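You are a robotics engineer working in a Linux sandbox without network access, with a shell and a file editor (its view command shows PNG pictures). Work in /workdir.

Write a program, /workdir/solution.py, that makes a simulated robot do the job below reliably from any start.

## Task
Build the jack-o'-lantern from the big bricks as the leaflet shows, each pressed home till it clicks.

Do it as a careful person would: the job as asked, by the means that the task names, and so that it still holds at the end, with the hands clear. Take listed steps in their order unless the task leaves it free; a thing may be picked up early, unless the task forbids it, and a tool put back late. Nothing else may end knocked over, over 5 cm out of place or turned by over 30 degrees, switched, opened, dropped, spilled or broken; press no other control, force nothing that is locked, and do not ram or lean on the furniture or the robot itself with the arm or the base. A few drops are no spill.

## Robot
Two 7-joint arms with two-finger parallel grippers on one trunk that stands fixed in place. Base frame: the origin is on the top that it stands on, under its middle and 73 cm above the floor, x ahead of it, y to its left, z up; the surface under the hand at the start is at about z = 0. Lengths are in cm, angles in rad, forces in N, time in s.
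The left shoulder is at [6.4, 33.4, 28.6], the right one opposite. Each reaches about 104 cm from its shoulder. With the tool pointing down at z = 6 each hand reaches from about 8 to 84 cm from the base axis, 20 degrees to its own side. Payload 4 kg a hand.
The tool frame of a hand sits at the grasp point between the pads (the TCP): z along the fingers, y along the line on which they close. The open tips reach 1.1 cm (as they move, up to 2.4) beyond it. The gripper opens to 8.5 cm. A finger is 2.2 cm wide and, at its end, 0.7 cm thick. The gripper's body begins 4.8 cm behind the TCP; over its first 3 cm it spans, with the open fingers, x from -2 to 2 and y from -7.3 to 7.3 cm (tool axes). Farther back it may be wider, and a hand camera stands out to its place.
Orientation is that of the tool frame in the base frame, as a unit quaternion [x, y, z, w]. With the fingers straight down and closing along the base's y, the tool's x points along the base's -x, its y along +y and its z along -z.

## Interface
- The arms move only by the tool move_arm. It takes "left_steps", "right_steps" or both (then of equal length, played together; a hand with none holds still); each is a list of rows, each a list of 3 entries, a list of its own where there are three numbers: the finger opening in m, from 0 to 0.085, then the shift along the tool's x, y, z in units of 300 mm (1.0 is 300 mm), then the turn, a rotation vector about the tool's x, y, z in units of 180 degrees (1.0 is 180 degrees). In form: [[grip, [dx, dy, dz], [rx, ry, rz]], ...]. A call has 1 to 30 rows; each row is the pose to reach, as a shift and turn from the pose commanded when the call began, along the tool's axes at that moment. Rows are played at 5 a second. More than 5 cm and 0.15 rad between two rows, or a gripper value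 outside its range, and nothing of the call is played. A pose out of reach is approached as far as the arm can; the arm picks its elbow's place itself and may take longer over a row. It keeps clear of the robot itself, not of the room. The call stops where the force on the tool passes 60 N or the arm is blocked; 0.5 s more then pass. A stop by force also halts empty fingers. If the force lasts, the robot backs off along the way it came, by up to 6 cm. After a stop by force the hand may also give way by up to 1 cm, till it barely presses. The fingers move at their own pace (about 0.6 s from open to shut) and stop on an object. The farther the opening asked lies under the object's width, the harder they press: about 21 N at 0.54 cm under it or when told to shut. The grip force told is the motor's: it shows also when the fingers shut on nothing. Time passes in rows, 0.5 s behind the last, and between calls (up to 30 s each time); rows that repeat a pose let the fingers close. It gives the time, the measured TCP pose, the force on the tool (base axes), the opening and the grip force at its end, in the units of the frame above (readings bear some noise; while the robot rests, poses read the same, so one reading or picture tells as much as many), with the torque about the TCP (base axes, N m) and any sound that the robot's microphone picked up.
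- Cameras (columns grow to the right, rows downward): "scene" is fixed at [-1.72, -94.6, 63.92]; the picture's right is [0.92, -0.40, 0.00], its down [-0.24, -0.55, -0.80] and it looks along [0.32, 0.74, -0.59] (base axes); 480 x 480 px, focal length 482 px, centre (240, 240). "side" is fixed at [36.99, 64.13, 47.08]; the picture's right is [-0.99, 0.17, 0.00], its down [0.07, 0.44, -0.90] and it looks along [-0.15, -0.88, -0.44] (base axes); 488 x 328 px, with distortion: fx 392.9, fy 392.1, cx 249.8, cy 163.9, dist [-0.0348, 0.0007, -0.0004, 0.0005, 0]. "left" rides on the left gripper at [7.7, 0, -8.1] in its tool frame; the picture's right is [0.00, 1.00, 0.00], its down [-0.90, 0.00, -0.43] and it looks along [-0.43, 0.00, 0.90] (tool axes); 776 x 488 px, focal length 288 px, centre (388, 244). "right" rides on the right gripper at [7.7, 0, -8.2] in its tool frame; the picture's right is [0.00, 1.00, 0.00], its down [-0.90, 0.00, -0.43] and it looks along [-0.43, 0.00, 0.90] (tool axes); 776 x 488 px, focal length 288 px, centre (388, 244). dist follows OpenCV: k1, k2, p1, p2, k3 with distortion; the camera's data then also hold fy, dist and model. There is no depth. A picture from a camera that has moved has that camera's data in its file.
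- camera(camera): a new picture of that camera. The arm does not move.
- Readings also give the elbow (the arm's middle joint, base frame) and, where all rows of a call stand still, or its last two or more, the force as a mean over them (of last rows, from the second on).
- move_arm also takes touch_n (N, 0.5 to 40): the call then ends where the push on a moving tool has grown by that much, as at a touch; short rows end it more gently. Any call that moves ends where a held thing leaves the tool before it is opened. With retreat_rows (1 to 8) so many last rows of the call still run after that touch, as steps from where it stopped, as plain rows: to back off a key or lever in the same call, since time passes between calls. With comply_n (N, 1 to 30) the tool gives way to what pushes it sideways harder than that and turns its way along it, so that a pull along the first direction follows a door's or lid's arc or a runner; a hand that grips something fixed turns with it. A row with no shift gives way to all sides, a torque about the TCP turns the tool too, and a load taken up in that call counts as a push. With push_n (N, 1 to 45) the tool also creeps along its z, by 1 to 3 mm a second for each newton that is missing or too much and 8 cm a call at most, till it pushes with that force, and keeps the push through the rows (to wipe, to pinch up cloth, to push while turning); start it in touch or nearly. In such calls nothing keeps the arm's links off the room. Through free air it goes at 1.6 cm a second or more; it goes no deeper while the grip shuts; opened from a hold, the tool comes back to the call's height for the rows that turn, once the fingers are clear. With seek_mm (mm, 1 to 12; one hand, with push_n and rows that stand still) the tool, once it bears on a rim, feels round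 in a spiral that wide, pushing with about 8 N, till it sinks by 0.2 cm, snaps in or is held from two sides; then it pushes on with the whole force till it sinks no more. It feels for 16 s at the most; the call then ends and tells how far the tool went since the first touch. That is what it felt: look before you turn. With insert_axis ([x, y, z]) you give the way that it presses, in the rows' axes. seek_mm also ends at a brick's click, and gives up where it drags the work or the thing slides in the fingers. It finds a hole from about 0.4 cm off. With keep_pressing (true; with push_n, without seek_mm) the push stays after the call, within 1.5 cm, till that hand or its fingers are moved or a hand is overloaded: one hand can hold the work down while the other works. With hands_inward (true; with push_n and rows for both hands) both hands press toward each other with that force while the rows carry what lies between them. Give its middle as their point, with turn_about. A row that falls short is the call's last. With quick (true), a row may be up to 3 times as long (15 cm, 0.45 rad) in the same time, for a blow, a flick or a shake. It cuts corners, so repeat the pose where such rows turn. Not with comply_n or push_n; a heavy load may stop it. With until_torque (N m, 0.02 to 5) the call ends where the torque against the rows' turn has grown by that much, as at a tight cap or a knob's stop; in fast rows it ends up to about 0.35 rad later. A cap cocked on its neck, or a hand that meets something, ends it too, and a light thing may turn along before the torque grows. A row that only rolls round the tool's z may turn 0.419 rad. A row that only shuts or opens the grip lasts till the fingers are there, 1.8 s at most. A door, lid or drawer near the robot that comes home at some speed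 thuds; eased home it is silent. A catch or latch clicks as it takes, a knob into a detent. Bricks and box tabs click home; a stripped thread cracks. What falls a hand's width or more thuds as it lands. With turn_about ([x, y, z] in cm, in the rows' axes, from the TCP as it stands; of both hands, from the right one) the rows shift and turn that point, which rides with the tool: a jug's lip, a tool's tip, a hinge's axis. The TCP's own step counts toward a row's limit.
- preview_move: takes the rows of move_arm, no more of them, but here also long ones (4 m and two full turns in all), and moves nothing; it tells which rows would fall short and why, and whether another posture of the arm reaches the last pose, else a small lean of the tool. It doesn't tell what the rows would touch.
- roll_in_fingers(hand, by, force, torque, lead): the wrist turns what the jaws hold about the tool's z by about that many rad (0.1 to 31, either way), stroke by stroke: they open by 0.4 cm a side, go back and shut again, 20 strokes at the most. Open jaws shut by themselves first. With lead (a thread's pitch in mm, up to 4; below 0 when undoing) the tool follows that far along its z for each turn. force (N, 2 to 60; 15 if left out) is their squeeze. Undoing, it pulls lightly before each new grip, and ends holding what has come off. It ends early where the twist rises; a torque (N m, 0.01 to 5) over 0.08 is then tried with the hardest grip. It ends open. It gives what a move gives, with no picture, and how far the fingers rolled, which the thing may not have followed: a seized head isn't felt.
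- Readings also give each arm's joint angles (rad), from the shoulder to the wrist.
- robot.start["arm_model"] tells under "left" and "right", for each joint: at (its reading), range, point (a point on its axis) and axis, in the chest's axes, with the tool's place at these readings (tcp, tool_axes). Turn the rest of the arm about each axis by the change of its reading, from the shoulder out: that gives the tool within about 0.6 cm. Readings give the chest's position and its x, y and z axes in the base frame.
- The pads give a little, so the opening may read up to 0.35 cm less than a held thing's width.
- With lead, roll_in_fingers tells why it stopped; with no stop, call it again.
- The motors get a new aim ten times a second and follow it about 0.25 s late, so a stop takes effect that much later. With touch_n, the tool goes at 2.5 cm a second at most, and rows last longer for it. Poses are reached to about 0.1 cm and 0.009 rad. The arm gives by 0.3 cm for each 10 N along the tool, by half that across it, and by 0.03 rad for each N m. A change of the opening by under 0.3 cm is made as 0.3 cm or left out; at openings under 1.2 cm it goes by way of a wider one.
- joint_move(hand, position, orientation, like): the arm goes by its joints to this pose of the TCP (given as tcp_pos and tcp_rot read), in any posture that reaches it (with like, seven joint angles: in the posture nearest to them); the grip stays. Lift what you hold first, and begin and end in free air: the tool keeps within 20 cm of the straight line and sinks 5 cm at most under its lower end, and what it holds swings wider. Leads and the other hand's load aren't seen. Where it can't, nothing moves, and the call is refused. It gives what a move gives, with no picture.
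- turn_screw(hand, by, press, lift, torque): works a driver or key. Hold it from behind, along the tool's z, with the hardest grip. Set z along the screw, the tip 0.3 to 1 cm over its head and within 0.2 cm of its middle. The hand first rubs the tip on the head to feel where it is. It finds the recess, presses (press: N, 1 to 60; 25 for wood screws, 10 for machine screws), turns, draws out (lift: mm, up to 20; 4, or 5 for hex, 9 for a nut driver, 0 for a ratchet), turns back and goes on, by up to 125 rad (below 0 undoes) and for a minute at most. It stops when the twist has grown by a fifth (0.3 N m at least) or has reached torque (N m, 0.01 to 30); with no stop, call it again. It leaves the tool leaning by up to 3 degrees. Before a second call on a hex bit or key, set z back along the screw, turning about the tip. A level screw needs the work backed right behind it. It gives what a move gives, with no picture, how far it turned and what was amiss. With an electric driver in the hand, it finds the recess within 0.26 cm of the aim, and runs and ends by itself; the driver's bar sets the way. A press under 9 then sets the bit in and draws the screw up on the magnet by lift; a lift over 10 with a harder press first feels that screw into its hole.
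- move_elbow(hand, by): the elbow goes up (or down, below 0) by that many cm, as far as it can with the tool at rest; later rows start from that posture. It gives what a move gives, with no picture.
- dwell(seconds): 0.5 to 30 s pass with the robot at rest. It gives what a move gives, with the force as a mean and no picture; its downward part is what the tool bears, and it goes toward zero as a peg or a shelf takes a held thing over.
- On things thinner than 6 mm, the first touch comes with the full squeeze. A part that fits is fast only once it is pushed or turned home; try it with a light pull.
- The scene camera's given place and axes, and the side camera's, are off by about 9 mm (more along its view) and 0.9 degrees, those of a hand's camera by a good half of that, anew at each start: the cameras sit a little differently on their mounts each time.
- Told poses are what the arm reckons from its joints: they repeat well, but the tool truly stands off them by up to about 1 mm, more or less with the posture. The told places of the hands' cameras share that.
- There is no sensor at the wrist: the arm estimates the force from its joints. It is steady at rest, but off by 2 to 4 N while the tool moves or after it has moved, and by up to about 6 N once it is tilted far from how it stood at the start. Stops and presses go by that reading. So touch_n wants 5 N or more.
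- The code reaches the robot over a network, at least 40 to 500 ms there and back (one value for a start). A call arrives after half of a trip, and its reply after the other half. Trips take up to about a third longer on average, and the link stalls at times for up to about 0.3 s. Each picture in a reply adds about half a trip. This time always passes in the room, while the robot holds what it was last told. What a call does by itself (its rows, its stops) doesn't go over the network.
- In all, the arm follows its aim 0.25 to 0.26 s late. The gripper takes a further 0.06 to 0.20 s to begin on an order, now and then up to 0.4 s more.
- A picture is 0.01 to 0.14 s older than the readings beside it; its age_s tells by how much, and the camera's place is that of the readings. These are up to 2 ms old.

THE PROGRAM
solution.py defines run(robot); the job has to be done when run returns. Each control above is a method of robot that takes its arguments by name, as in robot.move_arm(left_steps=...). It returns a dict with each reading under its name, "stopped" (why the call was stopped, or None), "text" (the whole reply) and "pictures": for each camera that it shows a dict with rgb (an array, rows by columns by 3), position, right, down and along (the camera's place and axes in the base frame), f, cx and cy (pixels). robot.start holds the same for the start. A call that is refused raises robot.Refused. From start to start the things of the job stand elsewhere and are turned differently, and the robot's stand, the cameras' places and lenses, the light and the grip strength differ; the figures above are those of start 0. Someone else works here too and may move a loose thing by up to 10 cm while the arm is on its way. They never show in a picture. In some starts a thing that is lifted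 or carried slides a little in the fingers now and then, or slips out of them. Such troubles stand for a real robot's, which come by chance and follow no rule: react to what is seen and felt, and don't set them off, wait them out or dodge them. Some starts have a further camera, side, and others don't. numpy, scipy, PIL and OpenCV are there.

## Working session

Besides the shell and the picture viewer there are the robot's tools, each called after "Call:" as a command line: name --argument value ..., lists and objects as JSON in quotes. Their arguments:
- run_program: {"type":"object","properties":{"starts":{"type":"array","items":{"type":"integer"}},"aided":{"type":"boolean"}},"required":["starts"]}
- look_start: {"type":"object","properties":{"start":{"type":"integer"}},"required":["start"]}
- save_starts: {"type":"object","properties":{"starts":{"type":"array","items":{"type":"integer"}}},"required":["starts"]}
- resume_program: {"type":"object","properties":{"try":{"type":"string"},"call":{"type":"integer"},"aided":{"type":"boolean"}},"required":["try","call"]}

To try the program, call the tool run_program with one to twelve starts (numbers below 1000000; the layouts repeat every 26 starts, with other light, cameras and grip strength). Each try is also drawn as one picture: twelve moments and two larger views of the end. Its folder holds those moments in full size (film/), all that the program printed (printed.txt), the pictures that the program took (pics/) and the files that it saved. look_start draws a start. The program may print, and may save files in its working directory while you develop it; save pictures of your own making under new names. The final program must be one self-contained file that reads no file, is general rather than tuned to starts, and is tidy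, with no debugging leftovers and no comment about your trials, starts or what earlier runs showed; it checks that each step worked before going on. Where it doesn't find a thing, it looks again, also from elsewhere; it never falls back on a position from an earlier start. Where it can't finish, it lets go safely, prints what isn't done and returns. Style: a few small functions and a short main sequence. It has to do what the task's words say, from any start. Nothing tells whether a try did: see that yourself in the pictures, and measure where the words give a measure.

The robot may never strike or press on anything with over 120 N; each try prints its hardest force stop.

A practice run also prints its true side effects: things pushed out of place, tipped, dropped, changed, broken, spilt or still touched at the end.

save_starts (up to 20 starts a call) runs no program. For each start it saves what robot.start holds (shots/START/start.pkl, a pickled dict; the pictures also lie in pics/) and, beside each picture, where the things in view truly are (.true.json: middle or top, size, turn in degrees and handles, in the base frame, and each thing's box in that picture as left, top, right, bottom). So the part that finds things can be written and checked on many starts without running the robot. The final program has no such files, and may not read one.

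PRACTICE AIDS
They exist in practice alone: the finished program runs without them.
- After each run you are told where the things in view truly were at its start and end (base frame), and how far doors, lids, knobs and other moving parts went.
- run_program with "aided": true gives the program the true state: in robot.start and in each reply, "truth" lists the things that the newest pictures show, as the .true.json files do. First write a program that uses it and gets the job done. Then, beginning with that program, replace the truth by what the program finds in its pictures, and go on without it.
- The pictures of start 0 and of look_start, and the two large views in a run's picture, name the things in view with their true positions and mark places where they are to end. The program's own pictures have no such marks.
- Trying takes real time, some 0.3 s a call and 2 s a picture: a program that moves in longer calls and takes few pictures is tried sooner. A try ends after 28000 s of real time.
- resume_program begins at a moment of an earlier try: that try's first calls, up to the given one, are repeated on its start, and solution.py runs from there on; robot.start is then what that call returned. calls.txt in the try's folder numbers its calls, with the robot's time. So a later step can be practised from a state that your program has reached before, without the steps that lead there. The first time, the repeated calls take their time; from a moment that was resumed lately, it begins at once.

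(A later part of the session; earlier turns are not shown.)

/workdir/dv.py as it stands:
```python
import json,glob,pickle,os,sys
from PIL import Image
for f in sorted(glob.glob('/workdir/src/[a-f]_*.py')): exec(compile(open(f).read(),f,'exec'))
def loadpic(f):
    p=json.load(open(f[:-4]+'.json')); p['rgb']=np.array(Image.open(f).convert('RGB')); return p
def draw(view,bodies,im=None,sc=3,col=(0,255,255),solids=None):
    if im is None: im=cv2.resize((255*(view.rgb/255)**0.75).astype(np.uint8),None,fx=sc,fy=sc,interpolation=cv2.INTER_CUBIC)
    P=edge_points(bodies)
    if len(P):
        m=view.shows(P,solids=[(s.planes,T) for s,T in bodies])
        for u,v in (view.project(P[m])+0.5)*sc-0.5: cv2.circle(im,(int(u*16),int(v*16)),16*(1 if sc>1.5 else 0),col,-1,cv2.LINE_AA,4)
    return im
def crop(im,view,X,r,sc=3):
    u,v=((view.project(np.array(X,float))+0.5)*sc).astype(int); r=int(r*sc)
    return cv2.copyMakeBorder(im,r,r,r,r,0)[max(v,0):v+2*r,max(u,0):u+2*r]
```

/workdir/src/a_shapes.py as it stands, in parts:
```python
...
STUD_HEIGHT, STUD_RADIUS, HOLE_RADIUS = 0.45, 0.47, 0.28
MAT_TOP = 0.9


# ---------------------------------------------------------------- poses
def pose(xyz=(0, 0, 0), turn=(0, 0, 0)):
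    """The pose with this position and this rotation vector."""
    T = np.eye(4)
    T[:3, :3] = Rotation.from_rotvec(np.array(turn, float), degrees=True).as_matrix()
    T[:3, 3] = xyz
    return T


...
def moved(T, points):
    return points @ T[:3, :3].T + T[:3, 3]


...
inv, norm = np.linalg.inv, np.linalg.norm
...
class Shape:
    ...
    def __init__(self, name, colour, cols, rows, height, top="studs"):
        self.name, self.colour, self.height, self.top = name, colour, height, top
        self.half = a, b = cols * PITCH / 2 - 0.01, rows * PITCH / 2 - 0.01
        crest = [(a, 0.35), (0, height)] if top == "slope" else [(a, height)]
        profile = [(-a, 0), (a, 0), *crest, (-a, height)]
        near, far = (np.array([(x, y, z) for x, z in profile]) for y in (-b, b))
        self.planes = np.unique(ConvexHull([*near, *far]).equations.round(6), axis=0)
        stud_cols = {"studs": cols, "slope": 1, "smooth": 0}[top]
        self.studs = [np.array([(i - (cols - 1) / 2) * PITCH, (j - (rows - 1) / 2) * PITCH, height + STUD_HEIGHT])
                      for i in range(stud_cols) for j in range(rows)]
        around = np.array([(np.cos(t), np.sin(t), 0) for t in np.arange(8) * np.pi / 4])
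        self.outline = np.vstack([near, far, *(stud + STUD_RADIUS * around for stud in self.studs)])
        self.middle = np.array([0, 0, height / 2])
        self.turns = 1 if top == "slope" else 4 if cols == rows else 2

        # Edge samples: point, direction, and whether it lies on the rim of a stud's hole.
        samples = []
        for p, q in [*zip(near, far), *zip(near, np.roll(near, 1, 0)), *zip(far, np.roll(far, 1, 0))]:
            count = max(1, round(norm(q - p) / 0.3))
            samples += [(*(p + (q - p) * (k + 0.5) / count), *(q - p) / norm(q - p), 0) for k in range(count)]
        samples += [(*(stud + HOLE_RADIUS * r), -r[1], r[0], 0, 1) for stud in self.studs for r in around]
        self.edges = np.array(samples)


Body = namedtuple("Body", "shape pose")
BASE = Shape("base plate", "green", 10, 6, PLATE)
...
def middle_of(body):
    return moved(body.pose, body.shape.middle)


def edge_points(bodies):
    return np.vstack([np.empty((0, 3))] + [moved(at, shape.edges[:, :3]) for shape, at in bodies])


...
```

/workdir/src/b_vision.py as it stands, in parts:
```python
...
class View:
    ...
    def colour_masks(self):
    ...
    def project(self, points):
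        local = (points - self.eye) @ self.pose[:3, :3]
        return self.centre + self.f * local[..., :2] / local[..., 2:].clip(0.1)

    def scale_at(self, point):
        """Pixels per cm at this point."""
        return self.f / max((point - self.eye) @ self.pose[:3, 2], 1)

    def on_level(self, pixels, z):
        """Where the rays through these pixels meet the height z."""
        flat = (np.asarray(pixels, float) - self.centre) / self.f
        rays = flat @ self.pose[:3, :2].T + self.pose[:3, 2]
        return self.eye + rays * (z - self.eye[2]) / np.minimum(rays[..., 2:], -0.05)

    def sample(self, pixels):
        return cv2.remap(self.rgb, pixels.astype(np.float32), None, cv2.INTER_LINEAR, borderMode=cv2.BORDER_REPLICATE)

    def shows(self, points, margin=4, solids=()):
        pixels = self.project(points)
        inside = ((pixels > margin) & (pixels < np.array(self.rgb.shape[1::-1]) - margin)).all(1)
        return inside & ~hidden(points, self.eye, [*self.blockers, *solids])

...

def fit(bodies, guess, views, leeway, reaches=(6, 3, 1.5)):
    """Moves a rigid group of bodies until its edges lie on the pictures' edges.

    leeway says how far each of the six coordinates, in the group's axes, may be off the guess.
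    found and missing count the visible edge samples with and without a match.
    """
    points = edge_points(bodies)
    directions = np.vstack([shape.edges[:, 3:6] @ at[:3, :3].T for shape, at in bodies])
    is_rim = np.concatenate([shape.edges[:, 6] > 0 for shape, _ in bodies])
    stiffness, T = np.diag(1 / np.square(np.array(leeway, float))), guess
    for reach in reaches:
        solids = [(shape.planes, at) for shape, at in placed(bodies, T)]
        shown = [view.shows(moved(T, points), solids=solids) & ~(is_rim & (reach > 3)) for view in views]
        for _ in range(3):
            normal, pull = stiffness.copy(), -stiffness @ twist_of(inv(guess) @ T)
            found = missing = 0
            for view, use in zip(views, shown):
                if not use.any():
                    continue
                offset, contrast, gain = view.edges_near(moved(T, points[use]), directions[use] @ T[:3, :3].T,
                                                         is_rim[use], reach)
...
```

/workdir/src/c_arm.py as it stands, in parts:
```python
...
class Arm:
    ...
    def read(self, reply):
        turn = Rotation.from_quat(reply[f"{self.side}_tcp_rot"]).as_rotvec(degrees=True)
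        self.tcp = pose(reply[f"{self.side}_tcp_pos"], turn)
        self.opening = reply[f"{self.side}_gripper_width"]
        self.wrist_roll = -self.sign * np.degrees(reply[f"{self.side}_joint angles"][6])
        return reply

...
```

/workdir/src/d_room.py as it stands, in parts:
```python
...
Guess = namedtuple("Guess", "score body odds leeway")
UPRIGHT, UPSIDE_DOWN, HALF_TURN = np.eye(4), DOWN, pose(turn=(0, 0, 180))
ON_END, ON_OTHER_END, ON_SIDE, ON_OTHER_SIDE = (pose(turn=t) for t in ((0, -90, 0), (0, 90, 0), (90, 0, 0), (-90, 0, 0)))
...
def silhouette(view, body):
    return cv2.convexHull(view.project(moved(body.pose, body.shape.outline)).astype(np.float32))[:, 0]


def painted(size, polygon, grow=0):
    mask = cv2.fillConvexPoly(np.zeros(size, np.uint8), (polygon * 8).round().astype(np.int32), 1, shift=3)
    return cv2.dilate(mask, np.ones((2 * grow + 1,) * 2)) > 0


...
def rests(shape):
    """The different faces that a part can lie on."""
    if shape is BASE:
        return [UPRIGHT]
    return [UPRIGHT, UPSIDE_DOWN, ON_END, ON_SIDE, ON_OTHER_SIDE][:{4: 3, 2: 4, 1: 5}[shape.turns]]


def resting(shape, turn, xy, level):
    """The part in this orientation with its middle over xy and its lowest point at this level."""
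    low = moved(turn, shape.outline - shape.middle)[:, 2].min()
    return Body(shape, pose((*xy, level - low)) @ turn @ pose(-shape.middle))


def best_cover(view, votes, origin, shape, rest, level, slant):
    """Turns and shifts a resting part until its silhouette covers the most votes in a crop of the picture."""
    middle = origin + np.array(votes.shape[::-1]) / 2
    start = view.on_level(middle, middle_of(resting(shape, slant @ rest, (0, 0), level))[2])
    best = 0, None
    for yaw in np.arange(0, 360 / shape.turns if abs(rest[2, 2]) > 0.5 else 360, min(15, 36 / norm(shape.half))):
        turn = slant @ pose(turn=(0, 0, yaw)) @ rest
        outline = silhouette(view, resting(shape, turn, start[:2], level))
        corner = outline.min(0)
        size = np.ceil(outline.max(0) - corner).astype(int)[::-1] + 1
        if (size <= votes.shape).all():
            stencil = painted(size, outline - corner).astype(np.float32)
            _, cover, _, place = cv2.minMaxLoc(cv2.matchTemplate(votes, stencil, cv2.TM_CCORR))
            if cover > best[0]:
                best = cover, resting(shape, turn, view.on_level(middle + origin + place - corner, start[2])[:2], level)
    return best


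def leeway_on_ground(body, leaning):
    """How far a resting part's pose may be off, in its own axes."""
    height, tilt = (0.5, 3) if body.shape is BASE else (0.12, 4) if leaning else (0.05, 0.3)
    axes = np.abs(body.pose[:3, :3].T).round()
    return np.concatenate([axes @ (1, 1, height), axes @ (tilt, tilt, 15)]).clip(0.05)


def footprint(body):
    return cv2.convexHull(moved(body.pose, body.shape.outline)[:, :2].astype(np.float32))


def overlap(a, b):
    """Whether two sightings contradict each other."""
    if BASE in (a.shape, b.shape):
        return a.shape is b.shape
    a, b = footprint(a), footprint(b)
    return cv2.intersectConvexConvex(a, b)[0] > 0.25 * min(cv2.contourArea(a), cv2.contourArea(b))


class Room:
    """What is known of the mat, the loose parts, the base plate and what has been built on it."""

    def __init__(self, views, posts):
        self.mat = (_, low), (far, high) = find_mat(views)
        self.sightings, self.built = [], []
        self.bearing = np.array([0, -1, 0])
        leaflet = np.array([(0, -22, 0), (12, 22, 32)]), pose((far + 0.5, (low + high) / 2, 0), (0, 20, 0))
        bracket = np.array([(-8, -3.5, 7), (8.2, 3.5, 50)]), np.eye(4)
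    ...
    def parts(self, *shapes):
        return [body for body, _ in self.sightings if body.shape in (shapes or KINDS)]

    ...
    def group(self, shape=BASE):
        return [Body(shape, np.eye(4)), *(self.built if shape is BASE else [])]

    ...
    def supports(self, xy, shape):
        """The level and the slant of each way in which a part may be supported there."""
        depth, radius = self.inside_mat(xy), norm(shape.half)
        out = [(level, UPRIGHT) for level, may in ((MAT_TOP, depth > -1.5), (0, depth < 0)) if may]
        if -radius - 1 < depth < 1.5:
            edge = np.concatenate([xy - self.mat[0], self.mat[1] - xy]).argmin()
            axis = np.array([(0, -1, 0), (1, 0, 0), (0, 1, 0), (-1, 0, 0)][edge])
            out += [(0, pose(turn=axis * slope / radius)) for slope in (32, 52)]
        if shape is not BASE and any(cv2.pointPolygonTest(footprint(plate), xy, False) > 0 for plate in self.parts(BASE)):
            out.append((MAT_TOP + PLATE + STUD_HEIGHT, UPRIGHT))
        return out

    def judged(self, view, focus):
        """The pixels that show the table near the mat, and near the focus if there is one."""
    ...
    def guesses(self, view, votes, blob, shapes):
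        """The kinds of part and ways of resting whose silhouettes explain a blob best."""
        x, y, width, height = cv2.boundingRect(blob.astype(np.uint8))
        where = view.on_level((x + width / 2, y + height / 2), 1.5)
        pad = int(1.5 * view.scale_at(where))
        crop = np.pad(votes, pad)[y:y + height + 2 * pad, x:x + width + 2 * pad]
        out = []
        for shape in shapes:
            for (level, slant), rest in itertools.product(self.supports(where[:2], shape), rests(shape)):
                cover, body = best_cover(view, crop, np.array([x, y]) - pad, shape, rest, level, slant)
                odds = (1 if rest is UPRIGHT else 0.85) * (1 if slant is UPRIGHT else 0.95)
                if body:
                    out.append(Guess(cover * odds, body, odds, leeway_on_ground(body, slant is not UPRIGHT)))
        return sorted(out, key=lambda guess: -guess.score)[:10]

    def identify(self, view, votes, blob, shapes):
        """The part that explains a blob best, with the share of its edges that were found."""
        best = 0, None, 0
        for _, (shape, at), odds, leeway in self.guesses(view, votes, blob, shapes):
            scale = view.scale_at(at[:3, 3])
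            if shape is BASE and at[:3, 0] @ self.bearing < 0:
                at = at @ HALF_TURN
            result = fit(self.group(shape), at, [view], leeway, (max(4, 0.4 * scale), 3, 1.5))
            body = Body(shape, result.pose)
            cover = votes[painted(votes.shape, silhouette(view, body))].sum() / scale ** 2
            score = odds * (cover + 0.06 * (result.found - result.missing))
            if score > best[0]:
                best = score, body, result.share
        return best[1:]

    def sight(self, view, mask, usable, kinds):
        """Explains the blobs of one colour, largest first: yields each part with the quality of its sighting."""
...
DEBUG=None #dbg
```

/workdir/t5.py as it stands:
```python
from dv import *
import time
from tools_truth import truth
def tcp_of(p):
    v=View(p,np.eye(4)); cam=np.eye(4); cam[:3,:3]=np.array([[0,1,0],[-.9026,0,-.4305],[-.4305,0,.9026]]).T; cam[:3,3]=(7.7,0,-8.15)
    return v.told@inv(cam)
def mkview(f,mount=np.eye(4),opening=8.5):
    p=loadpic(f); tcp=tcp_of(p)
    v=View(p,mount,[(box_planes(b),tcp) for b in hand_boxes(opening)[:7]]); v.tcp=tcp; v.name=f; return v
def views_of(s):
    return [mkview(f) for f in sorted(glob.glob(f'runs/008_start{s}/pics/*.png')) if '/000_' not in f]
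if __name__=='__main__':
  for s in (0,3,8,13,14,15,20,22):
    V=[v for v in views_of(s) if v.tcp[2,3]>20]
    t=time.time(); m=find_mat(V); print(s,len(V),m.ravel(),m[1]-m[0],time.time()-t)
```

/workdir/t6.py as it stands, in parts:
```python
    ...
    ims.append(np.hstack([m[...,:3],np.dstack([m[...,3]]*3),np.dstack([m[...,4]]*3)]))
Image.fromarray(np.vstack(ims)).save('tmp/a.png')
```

Call:
run_program --starts '[0,3,13,22]'

```text
start 0: the program ran to its end; ended at 185 s after 82 calls; force stops 0; side effects: none; picture: runs/009_start0/film.png
truly, at the start (base frame, cm): green base plate middle [31.0, -23.6, 1.4], turned -89.0 degrees; orange two-by-three brick middle [41.5, -49.2, 2.1], turned -165.0 degrees; orange two-by-three brick middle [20.0, -48.6, 2.1], turned 137.0 degrees; orange two-by-two brick middle [19.7, -54.7, 2.1], turned 11.0 degrees; black two-by-four brick middle [45.1, -3.3, 2.1], turned -41.0 degrees; orange two-by-two brick middle [44.9, -37.0, 2.1], turned -45.0 degrees; orange two-by-three brick middle [21.1, -16.5, 2.1], turned 133.0 degrees; yellow two-by-two brick middle [46.7, -30.7, 2.1], turned -16.0 degrees; orange two-by-three brick middle [27.0, -50.7, 2.1], turned 167.0 degrees; orange one-by-two brick middle [30.3, 5.8, 2.1], turned 6.0 degrees; black two-by-two brick middle [32.9, -6.4, 2.1], turned 58.0 degrees; orange two-by-two brick middle [47.6, -51.3, 2.1], turned 120.0 degrees; black two-by-two brick middle [23.6, -1.3, 2.1], turned 69.0 degrees; orange one-by-two brick middle [18.2, -1.6, 2.1], turned 46.0 degrees; orange two-by-two sloped brick middle [20.7, -8.8, 2.1], turned 180.0 degrees; orange two-by-four brick middle [46.3, 13.2, 2.1], turned 81.0 degrees
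truly, at the end (base frame, cm): green base plate middle [31.0, -23.6, 1.4], turned -89.0 degrees; orange two-by-three brick middle [41.5, -49.2, 2.1], turned -165.0 degrees; orange two-by-three brick middle [20.0, -48.6, 2.1], turned 137.0 degrees; orange two-by-two brick middle [19.7, -54.7, 2.1], turned 11.0 degrees; black two-by-four brick middle [45.1, -3.3, 2.1], turned -41.0 degrees; orange two-by-two brick middle [44.9, -37.0, 2.1], turned -45.0 degrees; orange two-by-three brick middle [21.1, -16.5, 2.1], turned 133.0 degrees; yellow two-by-two brick middle [46.7, -30.7, 2.1], turned -16.0 degrees; orange two-by-three brick middle [27.0, -50.7, 2.1], turned 167.0 degrees; orange one-by-two brick middle [30.3, 5.8, 2.1], turned 6.0 degrees; black two-by-two brick middle [32.9, -6.4, 2.1], turned 58.0 degrees; orange two-by-two brick middle [47.6, -51.3, 2.1], turned 120.0 degrees; black two-by-two brick middle [23.6, -1.3, 2.1], turned 69.0 degrees; orange one-by-two brick middle [18.2, -1.6, 2.1], turned 46.0 degrees; orange two-by-two sloped brick middle [20.7, -8.8, 2.1], turned 180.0 degrees; orange two-by-four brick middle [46.3, 13.2, 2.1], turned 81.0 degrees
mount [-0.3   0.52 -0.25  0.36 -0.12 -0.03] 5 rms 0.31 level 0.3
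mount [ 0.54 -0.19 -0.53  0.54 -0.55 -0.08] 4 rms 0.35 level -0.2
extra {} missing {}
noplan orange 2x2 [ 19.6 -54.9   1.9] 0; noplan orange 2x3 [ 27.  -50.8   1.9] 0; noplan orange 2x3 [ 20.  -48.7   1.9] 0; noplan brown 2x2 [ 18.8 -42.    1.9] 0; noplan orange 2x1 [17.8 -1.2  1. ] 0; noplan green 2x3 plate [16.6  8.3  1.1] 16;

start 3: the program ran to its end; ended at 153 s after 61 calls; force stops 0; side effects: none; picture: runs/009_start3/film.png
truly, at the start (base frame, cm): green base plate middle [18.5, -39.3, 1.4], turned -89.0 degrees; orange two-by-three brick middle [23.5, -21.0, 2.1], turned -162.0 degrees; orange two-by-three brick middle [35.1, -59.5, 2.1], turned -83.0 degrees; orange two-by-two brick middle [38.5, -65.4, 2.1], turned -105.0 degrees; black two-by-four brick middle [35.5, -12.5, 2.1], turned -134.0 degrees; orange two-by-two brick middle [41.5, -48.2, 2.1], turned -155.0 degrees; orange two-by-three brick middle [24.4, -12.4, 2.1], turned -92.0 degrees; yellow two-by-two brick middle [38.6, -25.6, 2.1], turned 143.0 degrees; orange two-by-three brick middle [41.4, -59.0, 2.1], turned -40.0 degrees; orange one-by-two brick middle [14.3, -14.3, 2.1], turned 115.0 degrees; black two-by-two brick middle [11.8, -4.9, 1.7], turned -179.0 degrees; orange two-by-two brick middle [27.2, -35.8, 2.1], turned 78.0 degrees; black two-by-two brick middle [11.9, 3.8, 1.8], turned -140.0 degrees; orange one-by-two brick middle [14.4, 12.2, 2.1], turned 51.0 degrees; orange two-by-two sloped brick middle [42.6, 7.8, 2.1], turned 141.0 degrees; orange two-by-four brick middle [33.7, 15.6, 2.1], turned 44.0 degrees
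truly, at the end (base frame, cm): green base plate middle [18.5, -39.3, 1.4], turned -89.0 degrees; orange two-by-three brick middle [23.5, -21.0, 2.1], turned -162.0 degrees; orange two-by-three brick middle [35.1, -59.5, 2.1], turned -83.0 degrees; orange two-by-two brick middle [38.5, -65.4, 2.1], turned -105.0 degrees; black two-by-four brick middle [35.5, -12.5, 2.1], turned -134.0 degrees; orange two-by-two brick middle [41.5, -48.2, 2.1], turned -155.0 degrees; orange two-by-three brick middle [24.4, -12.4, 2.1], turned -92.0 degrees; yellow two-by-two brick middle [38.6, -25.6, 2.1], turned 143.0 degrees; orange two-by-three brick middle [41.4, -59.0, 2.1], turned -40.0 degrees; orange one-by-two brick middle [14.3, -14.3, 2.1], turned 115.0 degrees; black two-by-two brick middle [11.8, -4.9, 1.7], turned -179.0 degrees; orange two-by-two brick middle [27.2, -35.8, 2.1], turned 78.0 degrees; black two-by-two brick middle [11.9, 3.8, 1.8], turned -140.0 degrees; orange one-by-two brick middle [14.4, 12.2, 2.1], turned 51.0 degrees; orange two-by-two sloped brick middle [42.6, 7.8, 2.1], turned 141.0 degrees; orange two-by-four brick middle [33.7, 15.6, 2.1], turned 44.0 degrees
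mount [ 0.1   0.36 -0.5   0.12  0.16 -0.01] 3 rms 0.33 level -0.4
extra {'green 2x3 plate': 1, 'orange 2x2': 1} missing {'orange slope': 1, 'brown 2x2': 1}
noplan orange 2x2 [ 38.6 -65.5   1.9] 0; noplan brown tile [ 15.3 -59.9   1.2] 0; noplan orange 2x3 [ 35.3 -59.5   1.9] 0; noplan orange 2x3 [ 41.5 -59.1   1.9] 0; noplan orange 2x2 [ 41.6 -48.3   1.9] 0; noplan green 2x3 plate [ 21.2 -42.3   1.2] 0; noplan orange 2x2 [ 27.2 -35.7   1.9] 0; noplan yellow 2x2 [ 38.8 -25.7   1.9] 0; noplan black 2x4 [ 35.6 -12.5   1.8] 0; noplan black 2x2 [11.9 -4.6  1.4] 24; noplan green 2x3 plate [42.7 -2.7  1.2] 0; noplan black 2x2 [12.   4.2  1.4] 17; noplan orange 2x1 [15.3 11.8  1.9] 0; noplan orange 2x4 [34.1 15.8  1.9] 0;

start 13: the program ran to its end; ended at 188 s after 74 calls; force stops 0; side effects: none; picture: runs/009_start13/film.png
truly, at the start (base frame, cm): green base plate middle [24.2, -1.5, 1.4], turned 102.0 degrees; orange two-by-three brick middle [27.0, -39.9, 2.1], turned 113.0 degrees; orange two-by-three brick middle [35.1, -37.0, 2.1], turned -139.0 degrees; orange two-by-two brick middle [29.5, -25.6, 2.1], turned -175.0 degrees; black two-by-four brick middle [41.9, 12.0, 2.1], turned 140.0 degrees; orange two-by-two brick middle [38.6, -1.6, 2.1], turned 81.0 degrees; orange two-by-three brick middle [14.5, 26.1, 2.1], turned 65.0 degrees; yellow two-by-two brick middle [40.5, 4.8, 2.1], turned 40.0 degrees; orange two-by-three brick middle [16.5, -25.3, 2.1], turned -127.0 degrees; orange one-by-two brick middle [12.0, 43.4, 1.7], turned 10.0 degrees; black two-by-two brick middle [14.9, 37.4, 2.1], turned -35.0 degrees; orange two-by-two brick middle [35.8, -30.4, 2.1], turned -87.0 degrees; black two-by-two brick middle [18.6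, 15.8, 2.1], turned -57.0 degrees; orange one-by-two brick middle [10.7, 12.6, 0.8], turned -73.0 degrees; orange two-by-two sloped brick middle [29.4, 36.9, 2.1], turned -170.0 degrees; orange two-by-four brick middle [36.1, 43.2, 2.1], turned -62.0 degrees
truly, at the end (base frame, cm): green base plate middle [24.2, -1.5, 1.4], turned 102.0 degrees; orange two-by-three brick middle [27.0, -39.9, 2.1], turned 113.0 degrees; orange two-by-three brick middle [35.1, -37.0, 2.1], turned -139.0 degrees; orange two-by-two brick middle [29.5, -25.6, 2.1], turned -175.0 degrees; black two-by-four brick middle [41.9, 12.0, 2.1], turned 140.0 degrees; orange two-by-two brick middle [38.6, -1.6, 2.1], turned 81.0 degrees; orange two-by-three brick middle [14.5, 26.1, 2.1], turned 65.0 degrees; yellow two-by-two brick middle [40.5, 4.8, 2.1], turned 40.0 degrees; orange two-by-three brick middle [16.5, -25.3, 2.1], turned -127.0 degrees; orange one-by-two brick middle [12.0, 43.4, 1.7], turned 10.0 degrees; black two-by-two brick middle [14.9, 37.4, 2.1], turned -35.0 degrees; orange two-by-two brick middle [35.8, -30.4, 2.1], turned -87.0 degrees; black two-by-two brick middle [18.6, 15.8, 2.1], turned -57.0 degrees; orange one-by-two brick middle [10.7, 12.6, 0.8], turned -73.0 degrees; orange two-by-two sloped brick middle [29.4, 36.9, 2.1], turned -170.0 degrees; orange two-by-four brick middle [36.1, 43.2, 2.1], turned -62.0 degrees
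mount [-0.06  0.16 -0.29  0.09 -0.08  0.02] 5 rms 0.46 level -0.5
mount [ 0.65  0.56 -0.39 -0.14  0.05  0.02] 4 rms 0.34 level 0.1
extra {'orange 2x3': 1, 'orange slope': 1} missing {'orange 2x2': 1}
noplan orange 2x3 [ 27.  -39.9   1.9] 0; noplan orange 2x3 [ 35.1 -37.    1.9] 0; noplan orange 2x3 [ 35.1 -37.    1.9] 0; noplan brown 2x2 [11.5  3.   1.2] 20; noplan orange 2x3 [14.4 25.8  1.9] 0; noplan orange slope [41.6 29.8  1.9] 0; noplan orange slope [29.3 36.8  1.9] 0; noplan black 2x2 [14.7 37.2  1.8] 0; noplan orange 2x1 [11.8 43.   1.3] 21; noplan green 2x3 plate [21.1 45.   1.2] 0;

start 22: the program ran to its end; ended at 199 s after 76 calls; force stops 0; side effects: none; picture: runs/009_start22/film.png
truly, at the start (base frame, cm): green base plate middle [29.4, -4.4, 1.4], turned -89.0 degrees; orange two-by-three brick middle [43.4, -38.0, 2.1], turned -95.0 degrees; orange two-by-three brick middle [17.2, -32.0, 2.1], turned -118.0 degrees; orange two-by-two brick middle [38.2, -37.7, 2.1], turned 56.0 degrees; black two-by-four brick middle [41.2, 2.1, 2.1], turned -25.0 degrees; orange two-by-two brick middle [46.7, -21.6, 2.1], turned 21.0 degrees; orange two-by-three brick middle [46.4, 19.9, 2.1], turned -161.0 degrees; yellow two-by-two brick middle [47.1, -15.8, 2.1], turned -126.0 degrees; orange two-by-three brick middle [30.8, -41.1, 2.1], turned 157.0 degrees; orange one-by-two brick middle [14.9, 38.6, 0.8], turned -120.0 degrees; black two-by-two brick middle [27.9, 10.7, 2.1], turned 178.0 degrees; orange two-by-two brick middle [23.2, -42.1, 2.1], turned 119.0 degrees; black two-by-two brick middle [36.4, 40.3, 2.1], turned 60.0 degrees; orange one-by-two brick middle [21.0, 41.5, 2.1], turned 81.0 degrees; orange two-by-two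 sloped brick middle [17.1, 31.9, 2.1], turned -52.0 degrees; orange two-by-four brick middle [17.7, 7.4, 2.1], turned -155.0 degrees
truly, at the end (base frame, cm): green base plate middle [29.4, -4.4, 1.4], turned -89.0 degrees; orange two-by-three brick middle [43.4, -38.0, 2.1], turned -95.0 degrees; orange two-by-three brick middle [17.2, -32.0, 2.1], turned -118.0 degrees; orange two-by-two brick middle [38.2, -37.7, 2.1], turned 56.0 degrees; black two-by-four brick middle [41.2, 2.1, 2.1], turned -25.0 degrees; orange two-by-two brick middle [46.7, -21.6, 2.1], turned 21.0 degrees; orange two-by-three brick middle [46.4, 19.9, 2.1], turned -161.0 degrees; yellow two-by-two brick middle [47.1, -15.8, 2.1], turned -126.0 degrees; orange two-by-three brick middle [30.8, -41.1, 2.1], turned 157.0 degrees; orange one-by-two brick middle [14.9, 38.6, 0.8], turned -120.0 degrees; black two-by-two brick middle [27.9, 10.7, 2.1], turned 178.0 degrees; orange two-by-two brick middle [23.2, -42.1, 2.1], turned 119.0 degrees; black two-by-two brick middle [36.4, 40.3, 2.1], turned 60.0 degrees; orange one-by-two brick middle [21.0, 41.5, 2.1], turned 81.0 degrees; orange two-by-two sloped brick middle [17.1, 31.9, 2.1], turned -52.0 degrees; orange two-by-four brick middle [17.7, 7.4, 2.1], turned -155.0 degrees
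mount [-0.6   0.71 -0.31  0.22 -0.21  0.36] 4 rms 0.45 level -0.1
mount [ 0.32  0.07  0.9   0.02 -0.06 -0.02] 3 rms 0.17 level -0.1
extra {'brown 2x2': 1} missing {'green 2x3 plate': 1}
noplan orange 2x2 [ 23.1 -42.1   1.9] 0; noplan orange 2x3 [ 30.7 -41.1   1.9] 0; noplan orange 2x3 [ 43.4 -38.    1.8] 0; noplan orange 2x3 [ 16.6 -31.9   1. ] 0; noplan yellow 2x2 [ 47.1 -15.8   1.9] 0; noplan brown 2x2 [ 19.6 -11.4   1.9] 0; noplan brown 2x2 [ 19.5 -11.2   1.8] 0; noplan orange slope [16.5 31.9  1. ] 0; noplan orange 2x1 [15.1 38.4  0.8] 90; noplan orange slope [25.4 40.1  1.9] 0; noplan orange 2x1 [20.9 41.4  1.9] 0;
```

```bash
cd /workdir && cat > t8.py <<'E'
import dv
from t7 import *
ims=[]
for s in sys.argv[1:]:
    fs=[f for f in sorted(glob.glob(f'runs/009_start{s}/pics/*.png')) if '/000_' not in f]
    V=[mkview(f) for f in fs[:20]]; room=Room(V[:8],posts)
    for v in V[8:]:
        dv.DEBUG=[]; got=list(room.sight(v,v.colour_masks()['green',],room.judged(v,None),[BASE]))
        im=draw(v,[],sc=1); J=room.judged(v,None); im[~J]//=2
        for b,share,shown,fringe,w,l in dv.DEBUG[:1]:
            P=edge_points([b]); 
            for u in v.project(P): cv2.circle(im,tuple(u.round().astype(int)),1,(255,0,255),-1)
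        cv2.putText(im,str([f'{d[1]:.2f} {d[2]:.2f} {d[3]:.2f}' for d in dv.DEBUG[:2]]),(10,30),0,0.9,(255,255,255) if got else (255,80,80),2)
        ims.append(cv2.resize(im,(520,327),interpolation=cv2.INTER_AREA))
Image.fromarray(np.vstack([np.hstack(ims[k:k+4]) for k in range(0,len(ims),4)])).save('tmp/a.png')
E
python t8.py 3 22
```

```text
(no output)
```

View /workdir/tmp/a.png

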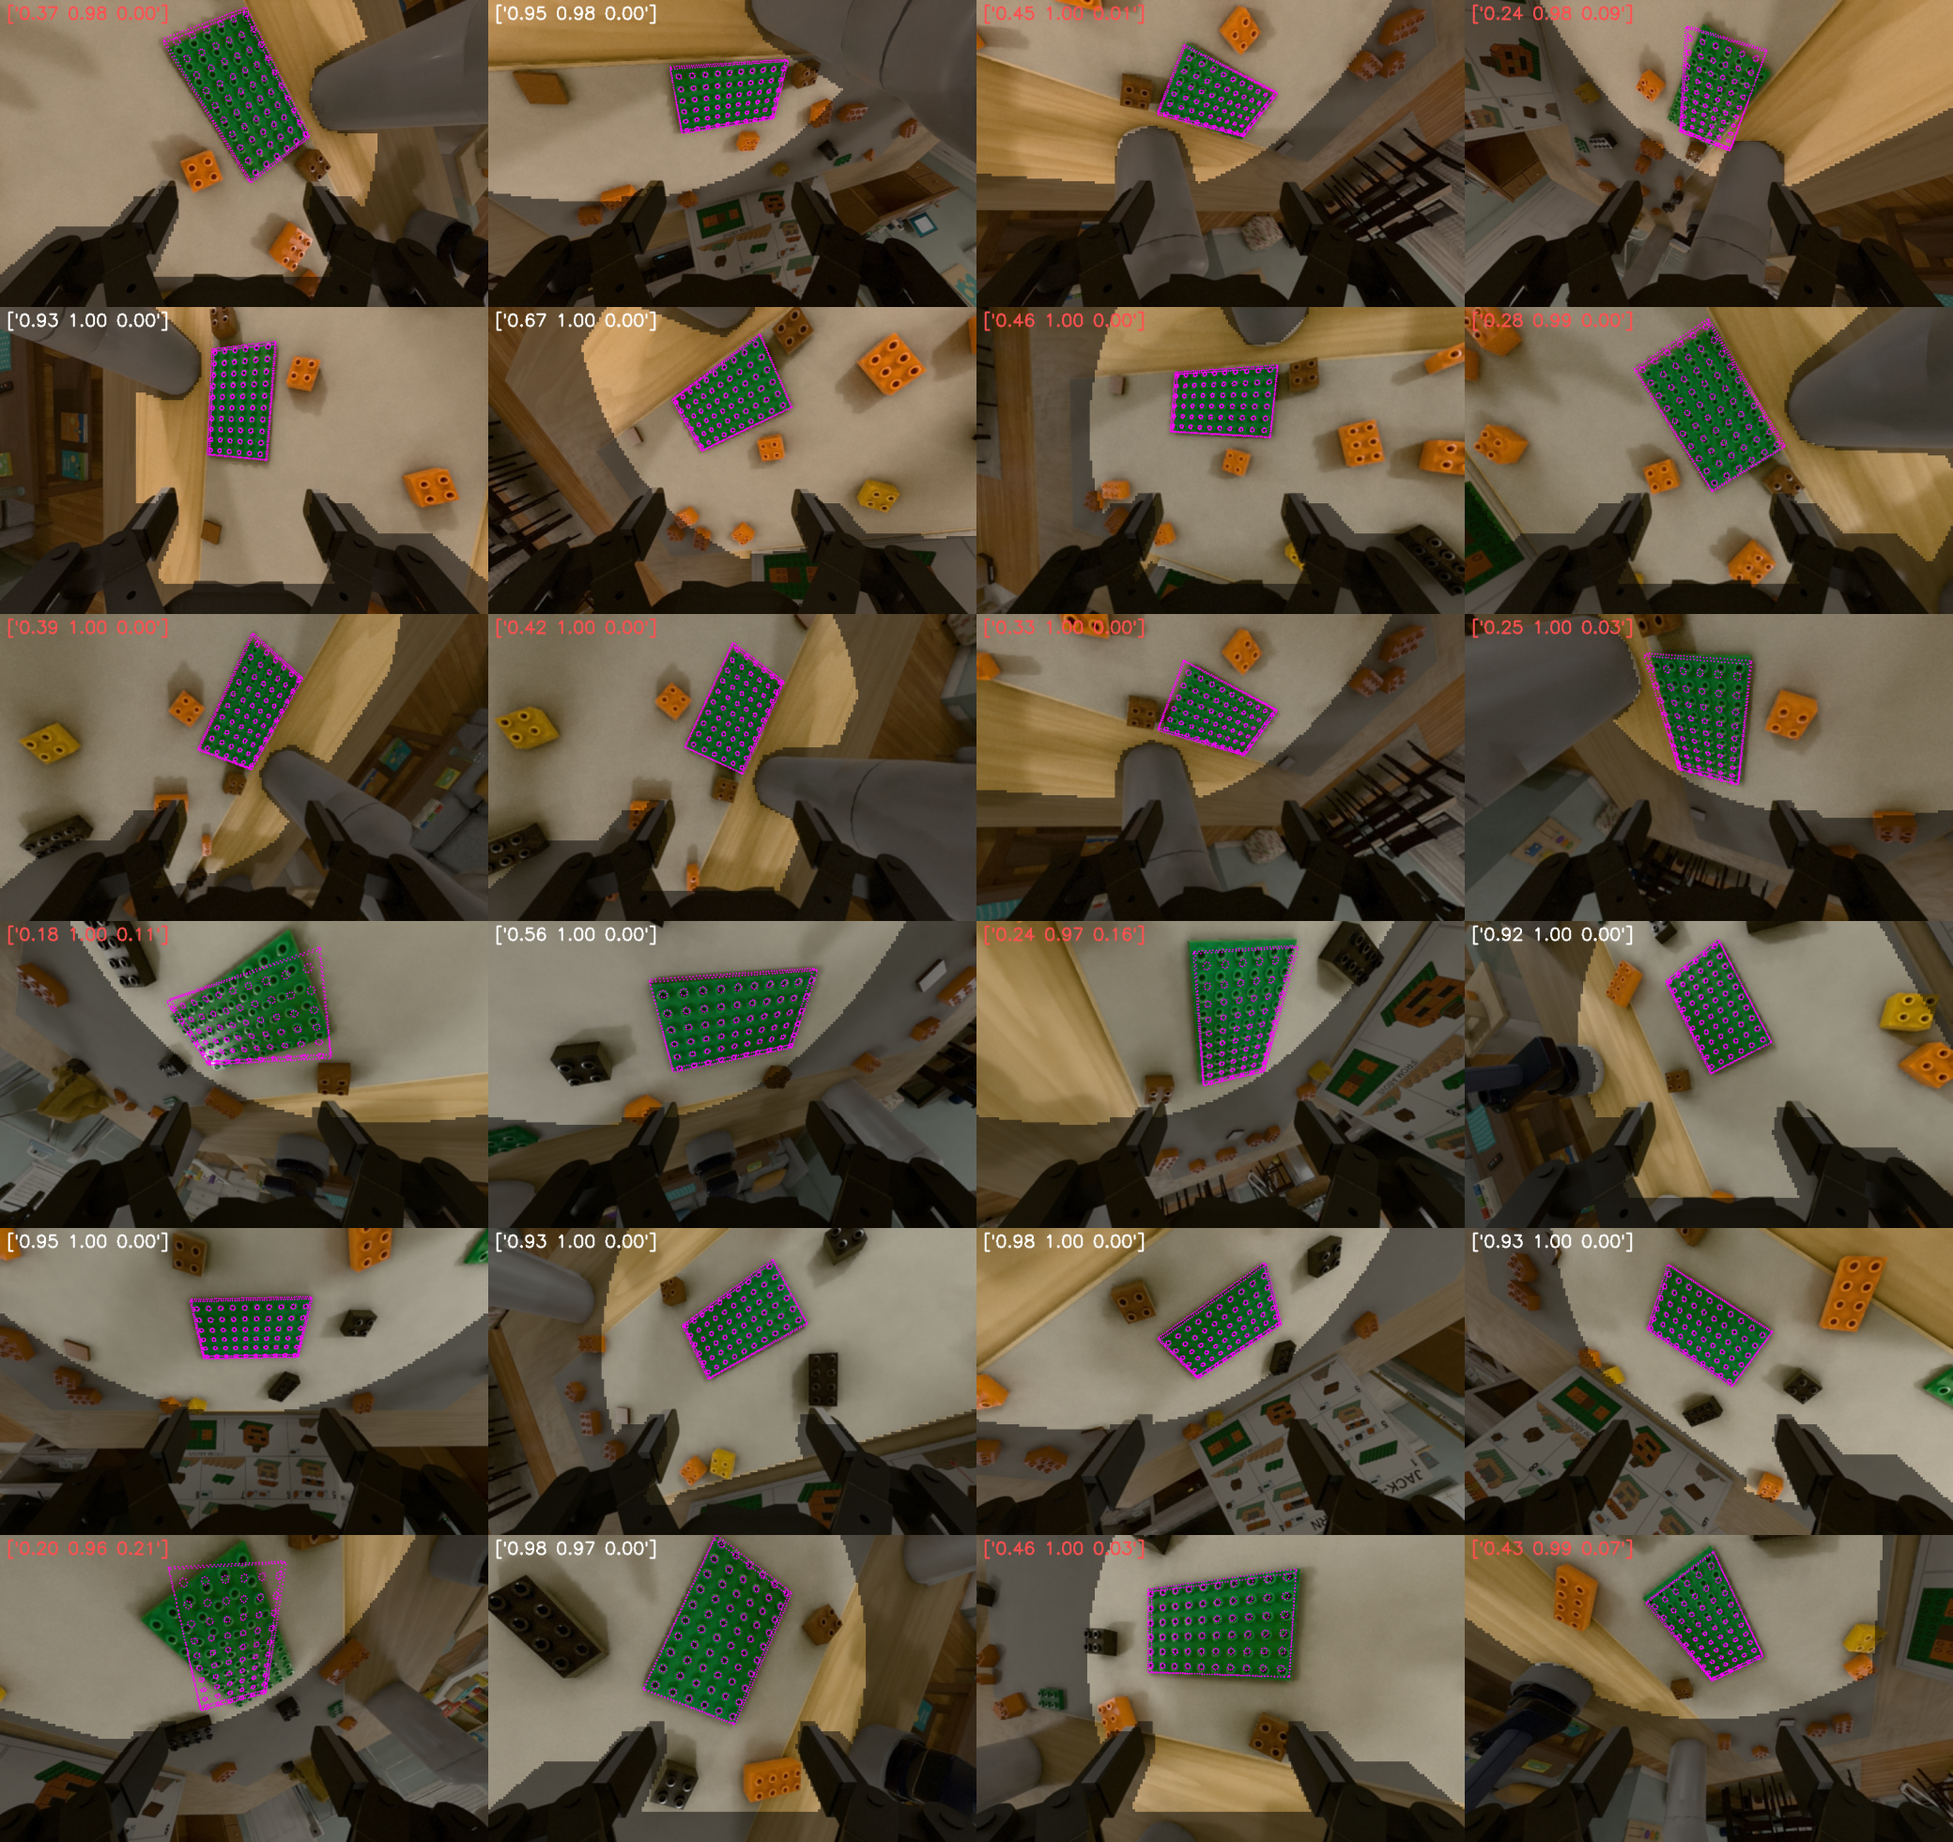

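```bash
cd /workdir && python - <<'E'
s=open('/workdir/src/d_room.py').read()
a=s.index('def best_cover'); b=s.index('def leeway_on_ground')
s=s[:a]+'''def best_cover(view, votes, origin, shape, rest, level, slant):
    """Turns and shifts a resting part until its silhouette covers the most votes on a map of the level MAP_LEVEL."""
    start = origin + np.array(votes.shape[::-1]) * MAP_CELL / 2
    best = 0, None
    for yaw in np.arange(0, 360 / shape.turns if abs(rest[2, 2]) > 0.5 else 360, min(12, 30 / norm(shape.half))):
        body = resting(shape, slant @ pose(turn=(0, 0, yaw)) @ rest, start, level)
        outline = view.on_level(silhouette(view, body), MAP_LEVEL)[:, :2] / MAP_CELL
        corner = outline.min(0)
        size = np.ceil(outline.max(0) - corner).astype(int)[::-1] + 1
        if (size <= votes.shape).all():
            stencil = painted(size, outline - corner).astype(np.float32)
            _, cover, _, place = cv2.minMaxLoc(cv2.matchTemplate(votes, stencil, cv2.TM_CCORR))
            if cover > best[0]:
                best = cover, Body(shape, pose((*(origin + (place - corner) * MAP_CELL), 0)) @ body.pose)
    return best


def hole_votes(view, body):
    """Counts the part's stud holes that show as dark spots, less those that don't."""
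    shape, at = body
    if not shape.studs or shape.colour == "black" or moved(inv(at), view.eye)[2] < 0.4 * norm(view.eye - at[:3, 3]):
        return 0
    studs = np.array(shape.studs)
    studs = studs[view.shows(moved(at, studs))]
    spots = studs[:, None] + 0.42 * np.vstack([np.zeros(3), AROUND])
    light = np.log(view.sample(view.project(moved(at, spots))).sum(2) + 12) if len(studs) else np.zeros((0, 2))
    return np.clip((light[:, 1:].mean(1) - light[:, 0]) / 0.12 - 1, -1, 1).sum()


'''+s[b:]
s=s.replace('UPRIGHT, UPSIDE_DOWN, HALF','MAP_LEVEL, MAP_CELL = 1.5, 0.12\nUPRIGHT, UPSIDE_DOWN, HALF')
a=s.index('        x, y, width, height = cv2.boundingRect'); b=s.index('                odds = ')
s=s[:a]+'''        spots = view.on_level(np.argwhere(blob)[:, ::-1], MAP_LEVEL)[:, :2]
        low, high = spots.min(0) - 1.5, spots.max(0) + 1.5
        xs, ys = np.meshgrid(*(np.arange(a, b, MAP_CELL) for a, b in zip(low, high)))
        pixels = view.project(np.dstack([xs, ys, np.full_like(xs, MAP_LEVEL)])).astype(np.float32)
        vote_map, out = cv2.remap(votes, pixels, None, cv2.INTER_LINEAR), []
        for shape in shapes:
            for (level, slant), rest in itertools.product(self.supports((low + high) / 2, shape), rests(shape)):
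                cover, body = best_cover(view, vote_map, low, shape, rest, level, slant)
'''+s[b:]
s=s.replace("fit(self.group(shape), at, [view], leeway, (max(4, 0.4 * scale), 3, 1.5))","fit(self.group(shape), at, [view], leeway)")
s=s.replace("score = odds * (cover + 0.06 * (result.found - result.missing))","score = odds * (cover + 0.04 * (result.found - result.missing) + hole_votes(view, body))")
a=s.index('    a, b = footprint(a), footprint(b)'); b=s.index('class Room')
s=s[:a]+'''    return any((abs(moved(inv(one.pose), middle_of(other)) - one.shape.middle) < one.shape.extent + 0.55).all()
               for one, other in ((a, b), (b, a)))


'''+s[b:]
s=s.replace('''def footprint(body):
    return cv2.convexHull(moved(body.pose, body.shape.outline)[:, :2].astype(np.float32))


''','')
s=s.replace('''        if shape is not BASE and any(cv2.pointPolygonTest(footprint(plate), xy, False) > 0 for plate in self.parts(BASE)):
''','''        if shape is not BASE and any((abs(moved(inv(at), np.append(xy, 1))[:2]) < BASE.half).all() for _, at in self.parts(BASE)):
''')
open('/workdir/src/d_room.py','w').write(s)
s=open('/workdir/src/a_shapes.py').read()
s=s.replace('''        around = np.array([(np.cos(t), np.sin(t), 0) for t in np.arange(8) * np.pi / 4])
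''','').replace("around","AROUND").replace("MAT_TOP = 0.9\n","MAT_TOP = 0.9\nAROUND = np.array([(np.cos(t), np.sin(t), 0) for t in np.arange(8) * np.pi / 4])\n")
s=s.replace("self.middle = np.array([0, 0, height / 2])","self.middle, self.extent = np.array([0, 0, height / 2]), np.array([a, b, height / 2])")
open('/workdir/src/a_shapes.py','w').write(s)
s=open('/workdir/src/b_vision.py').read()
s=s.replace("def fit(bodies, guess, views, leeway, reaches=(6, 3, 1.5)):","def fit(bodies, guess, views, leeway):")
s=s.replace("    for reach in reaches:\n","    scale = max(view.scale_at(guess[:3, 3]) for view in views)\n    for stage, reach in enumerate(np.maximum((0.4 * scale, 0.25 * scale, 0.12 * scale, 0), (4, 3, 2, 1.5))):\n").replace("~(is_rim & (reach > 3))","~(is_rim & (stage == 0))")
open('/workdir/src/b_vision.py','w').write(s)
E
python t8.py 3 22
```

```text
(no output)
```

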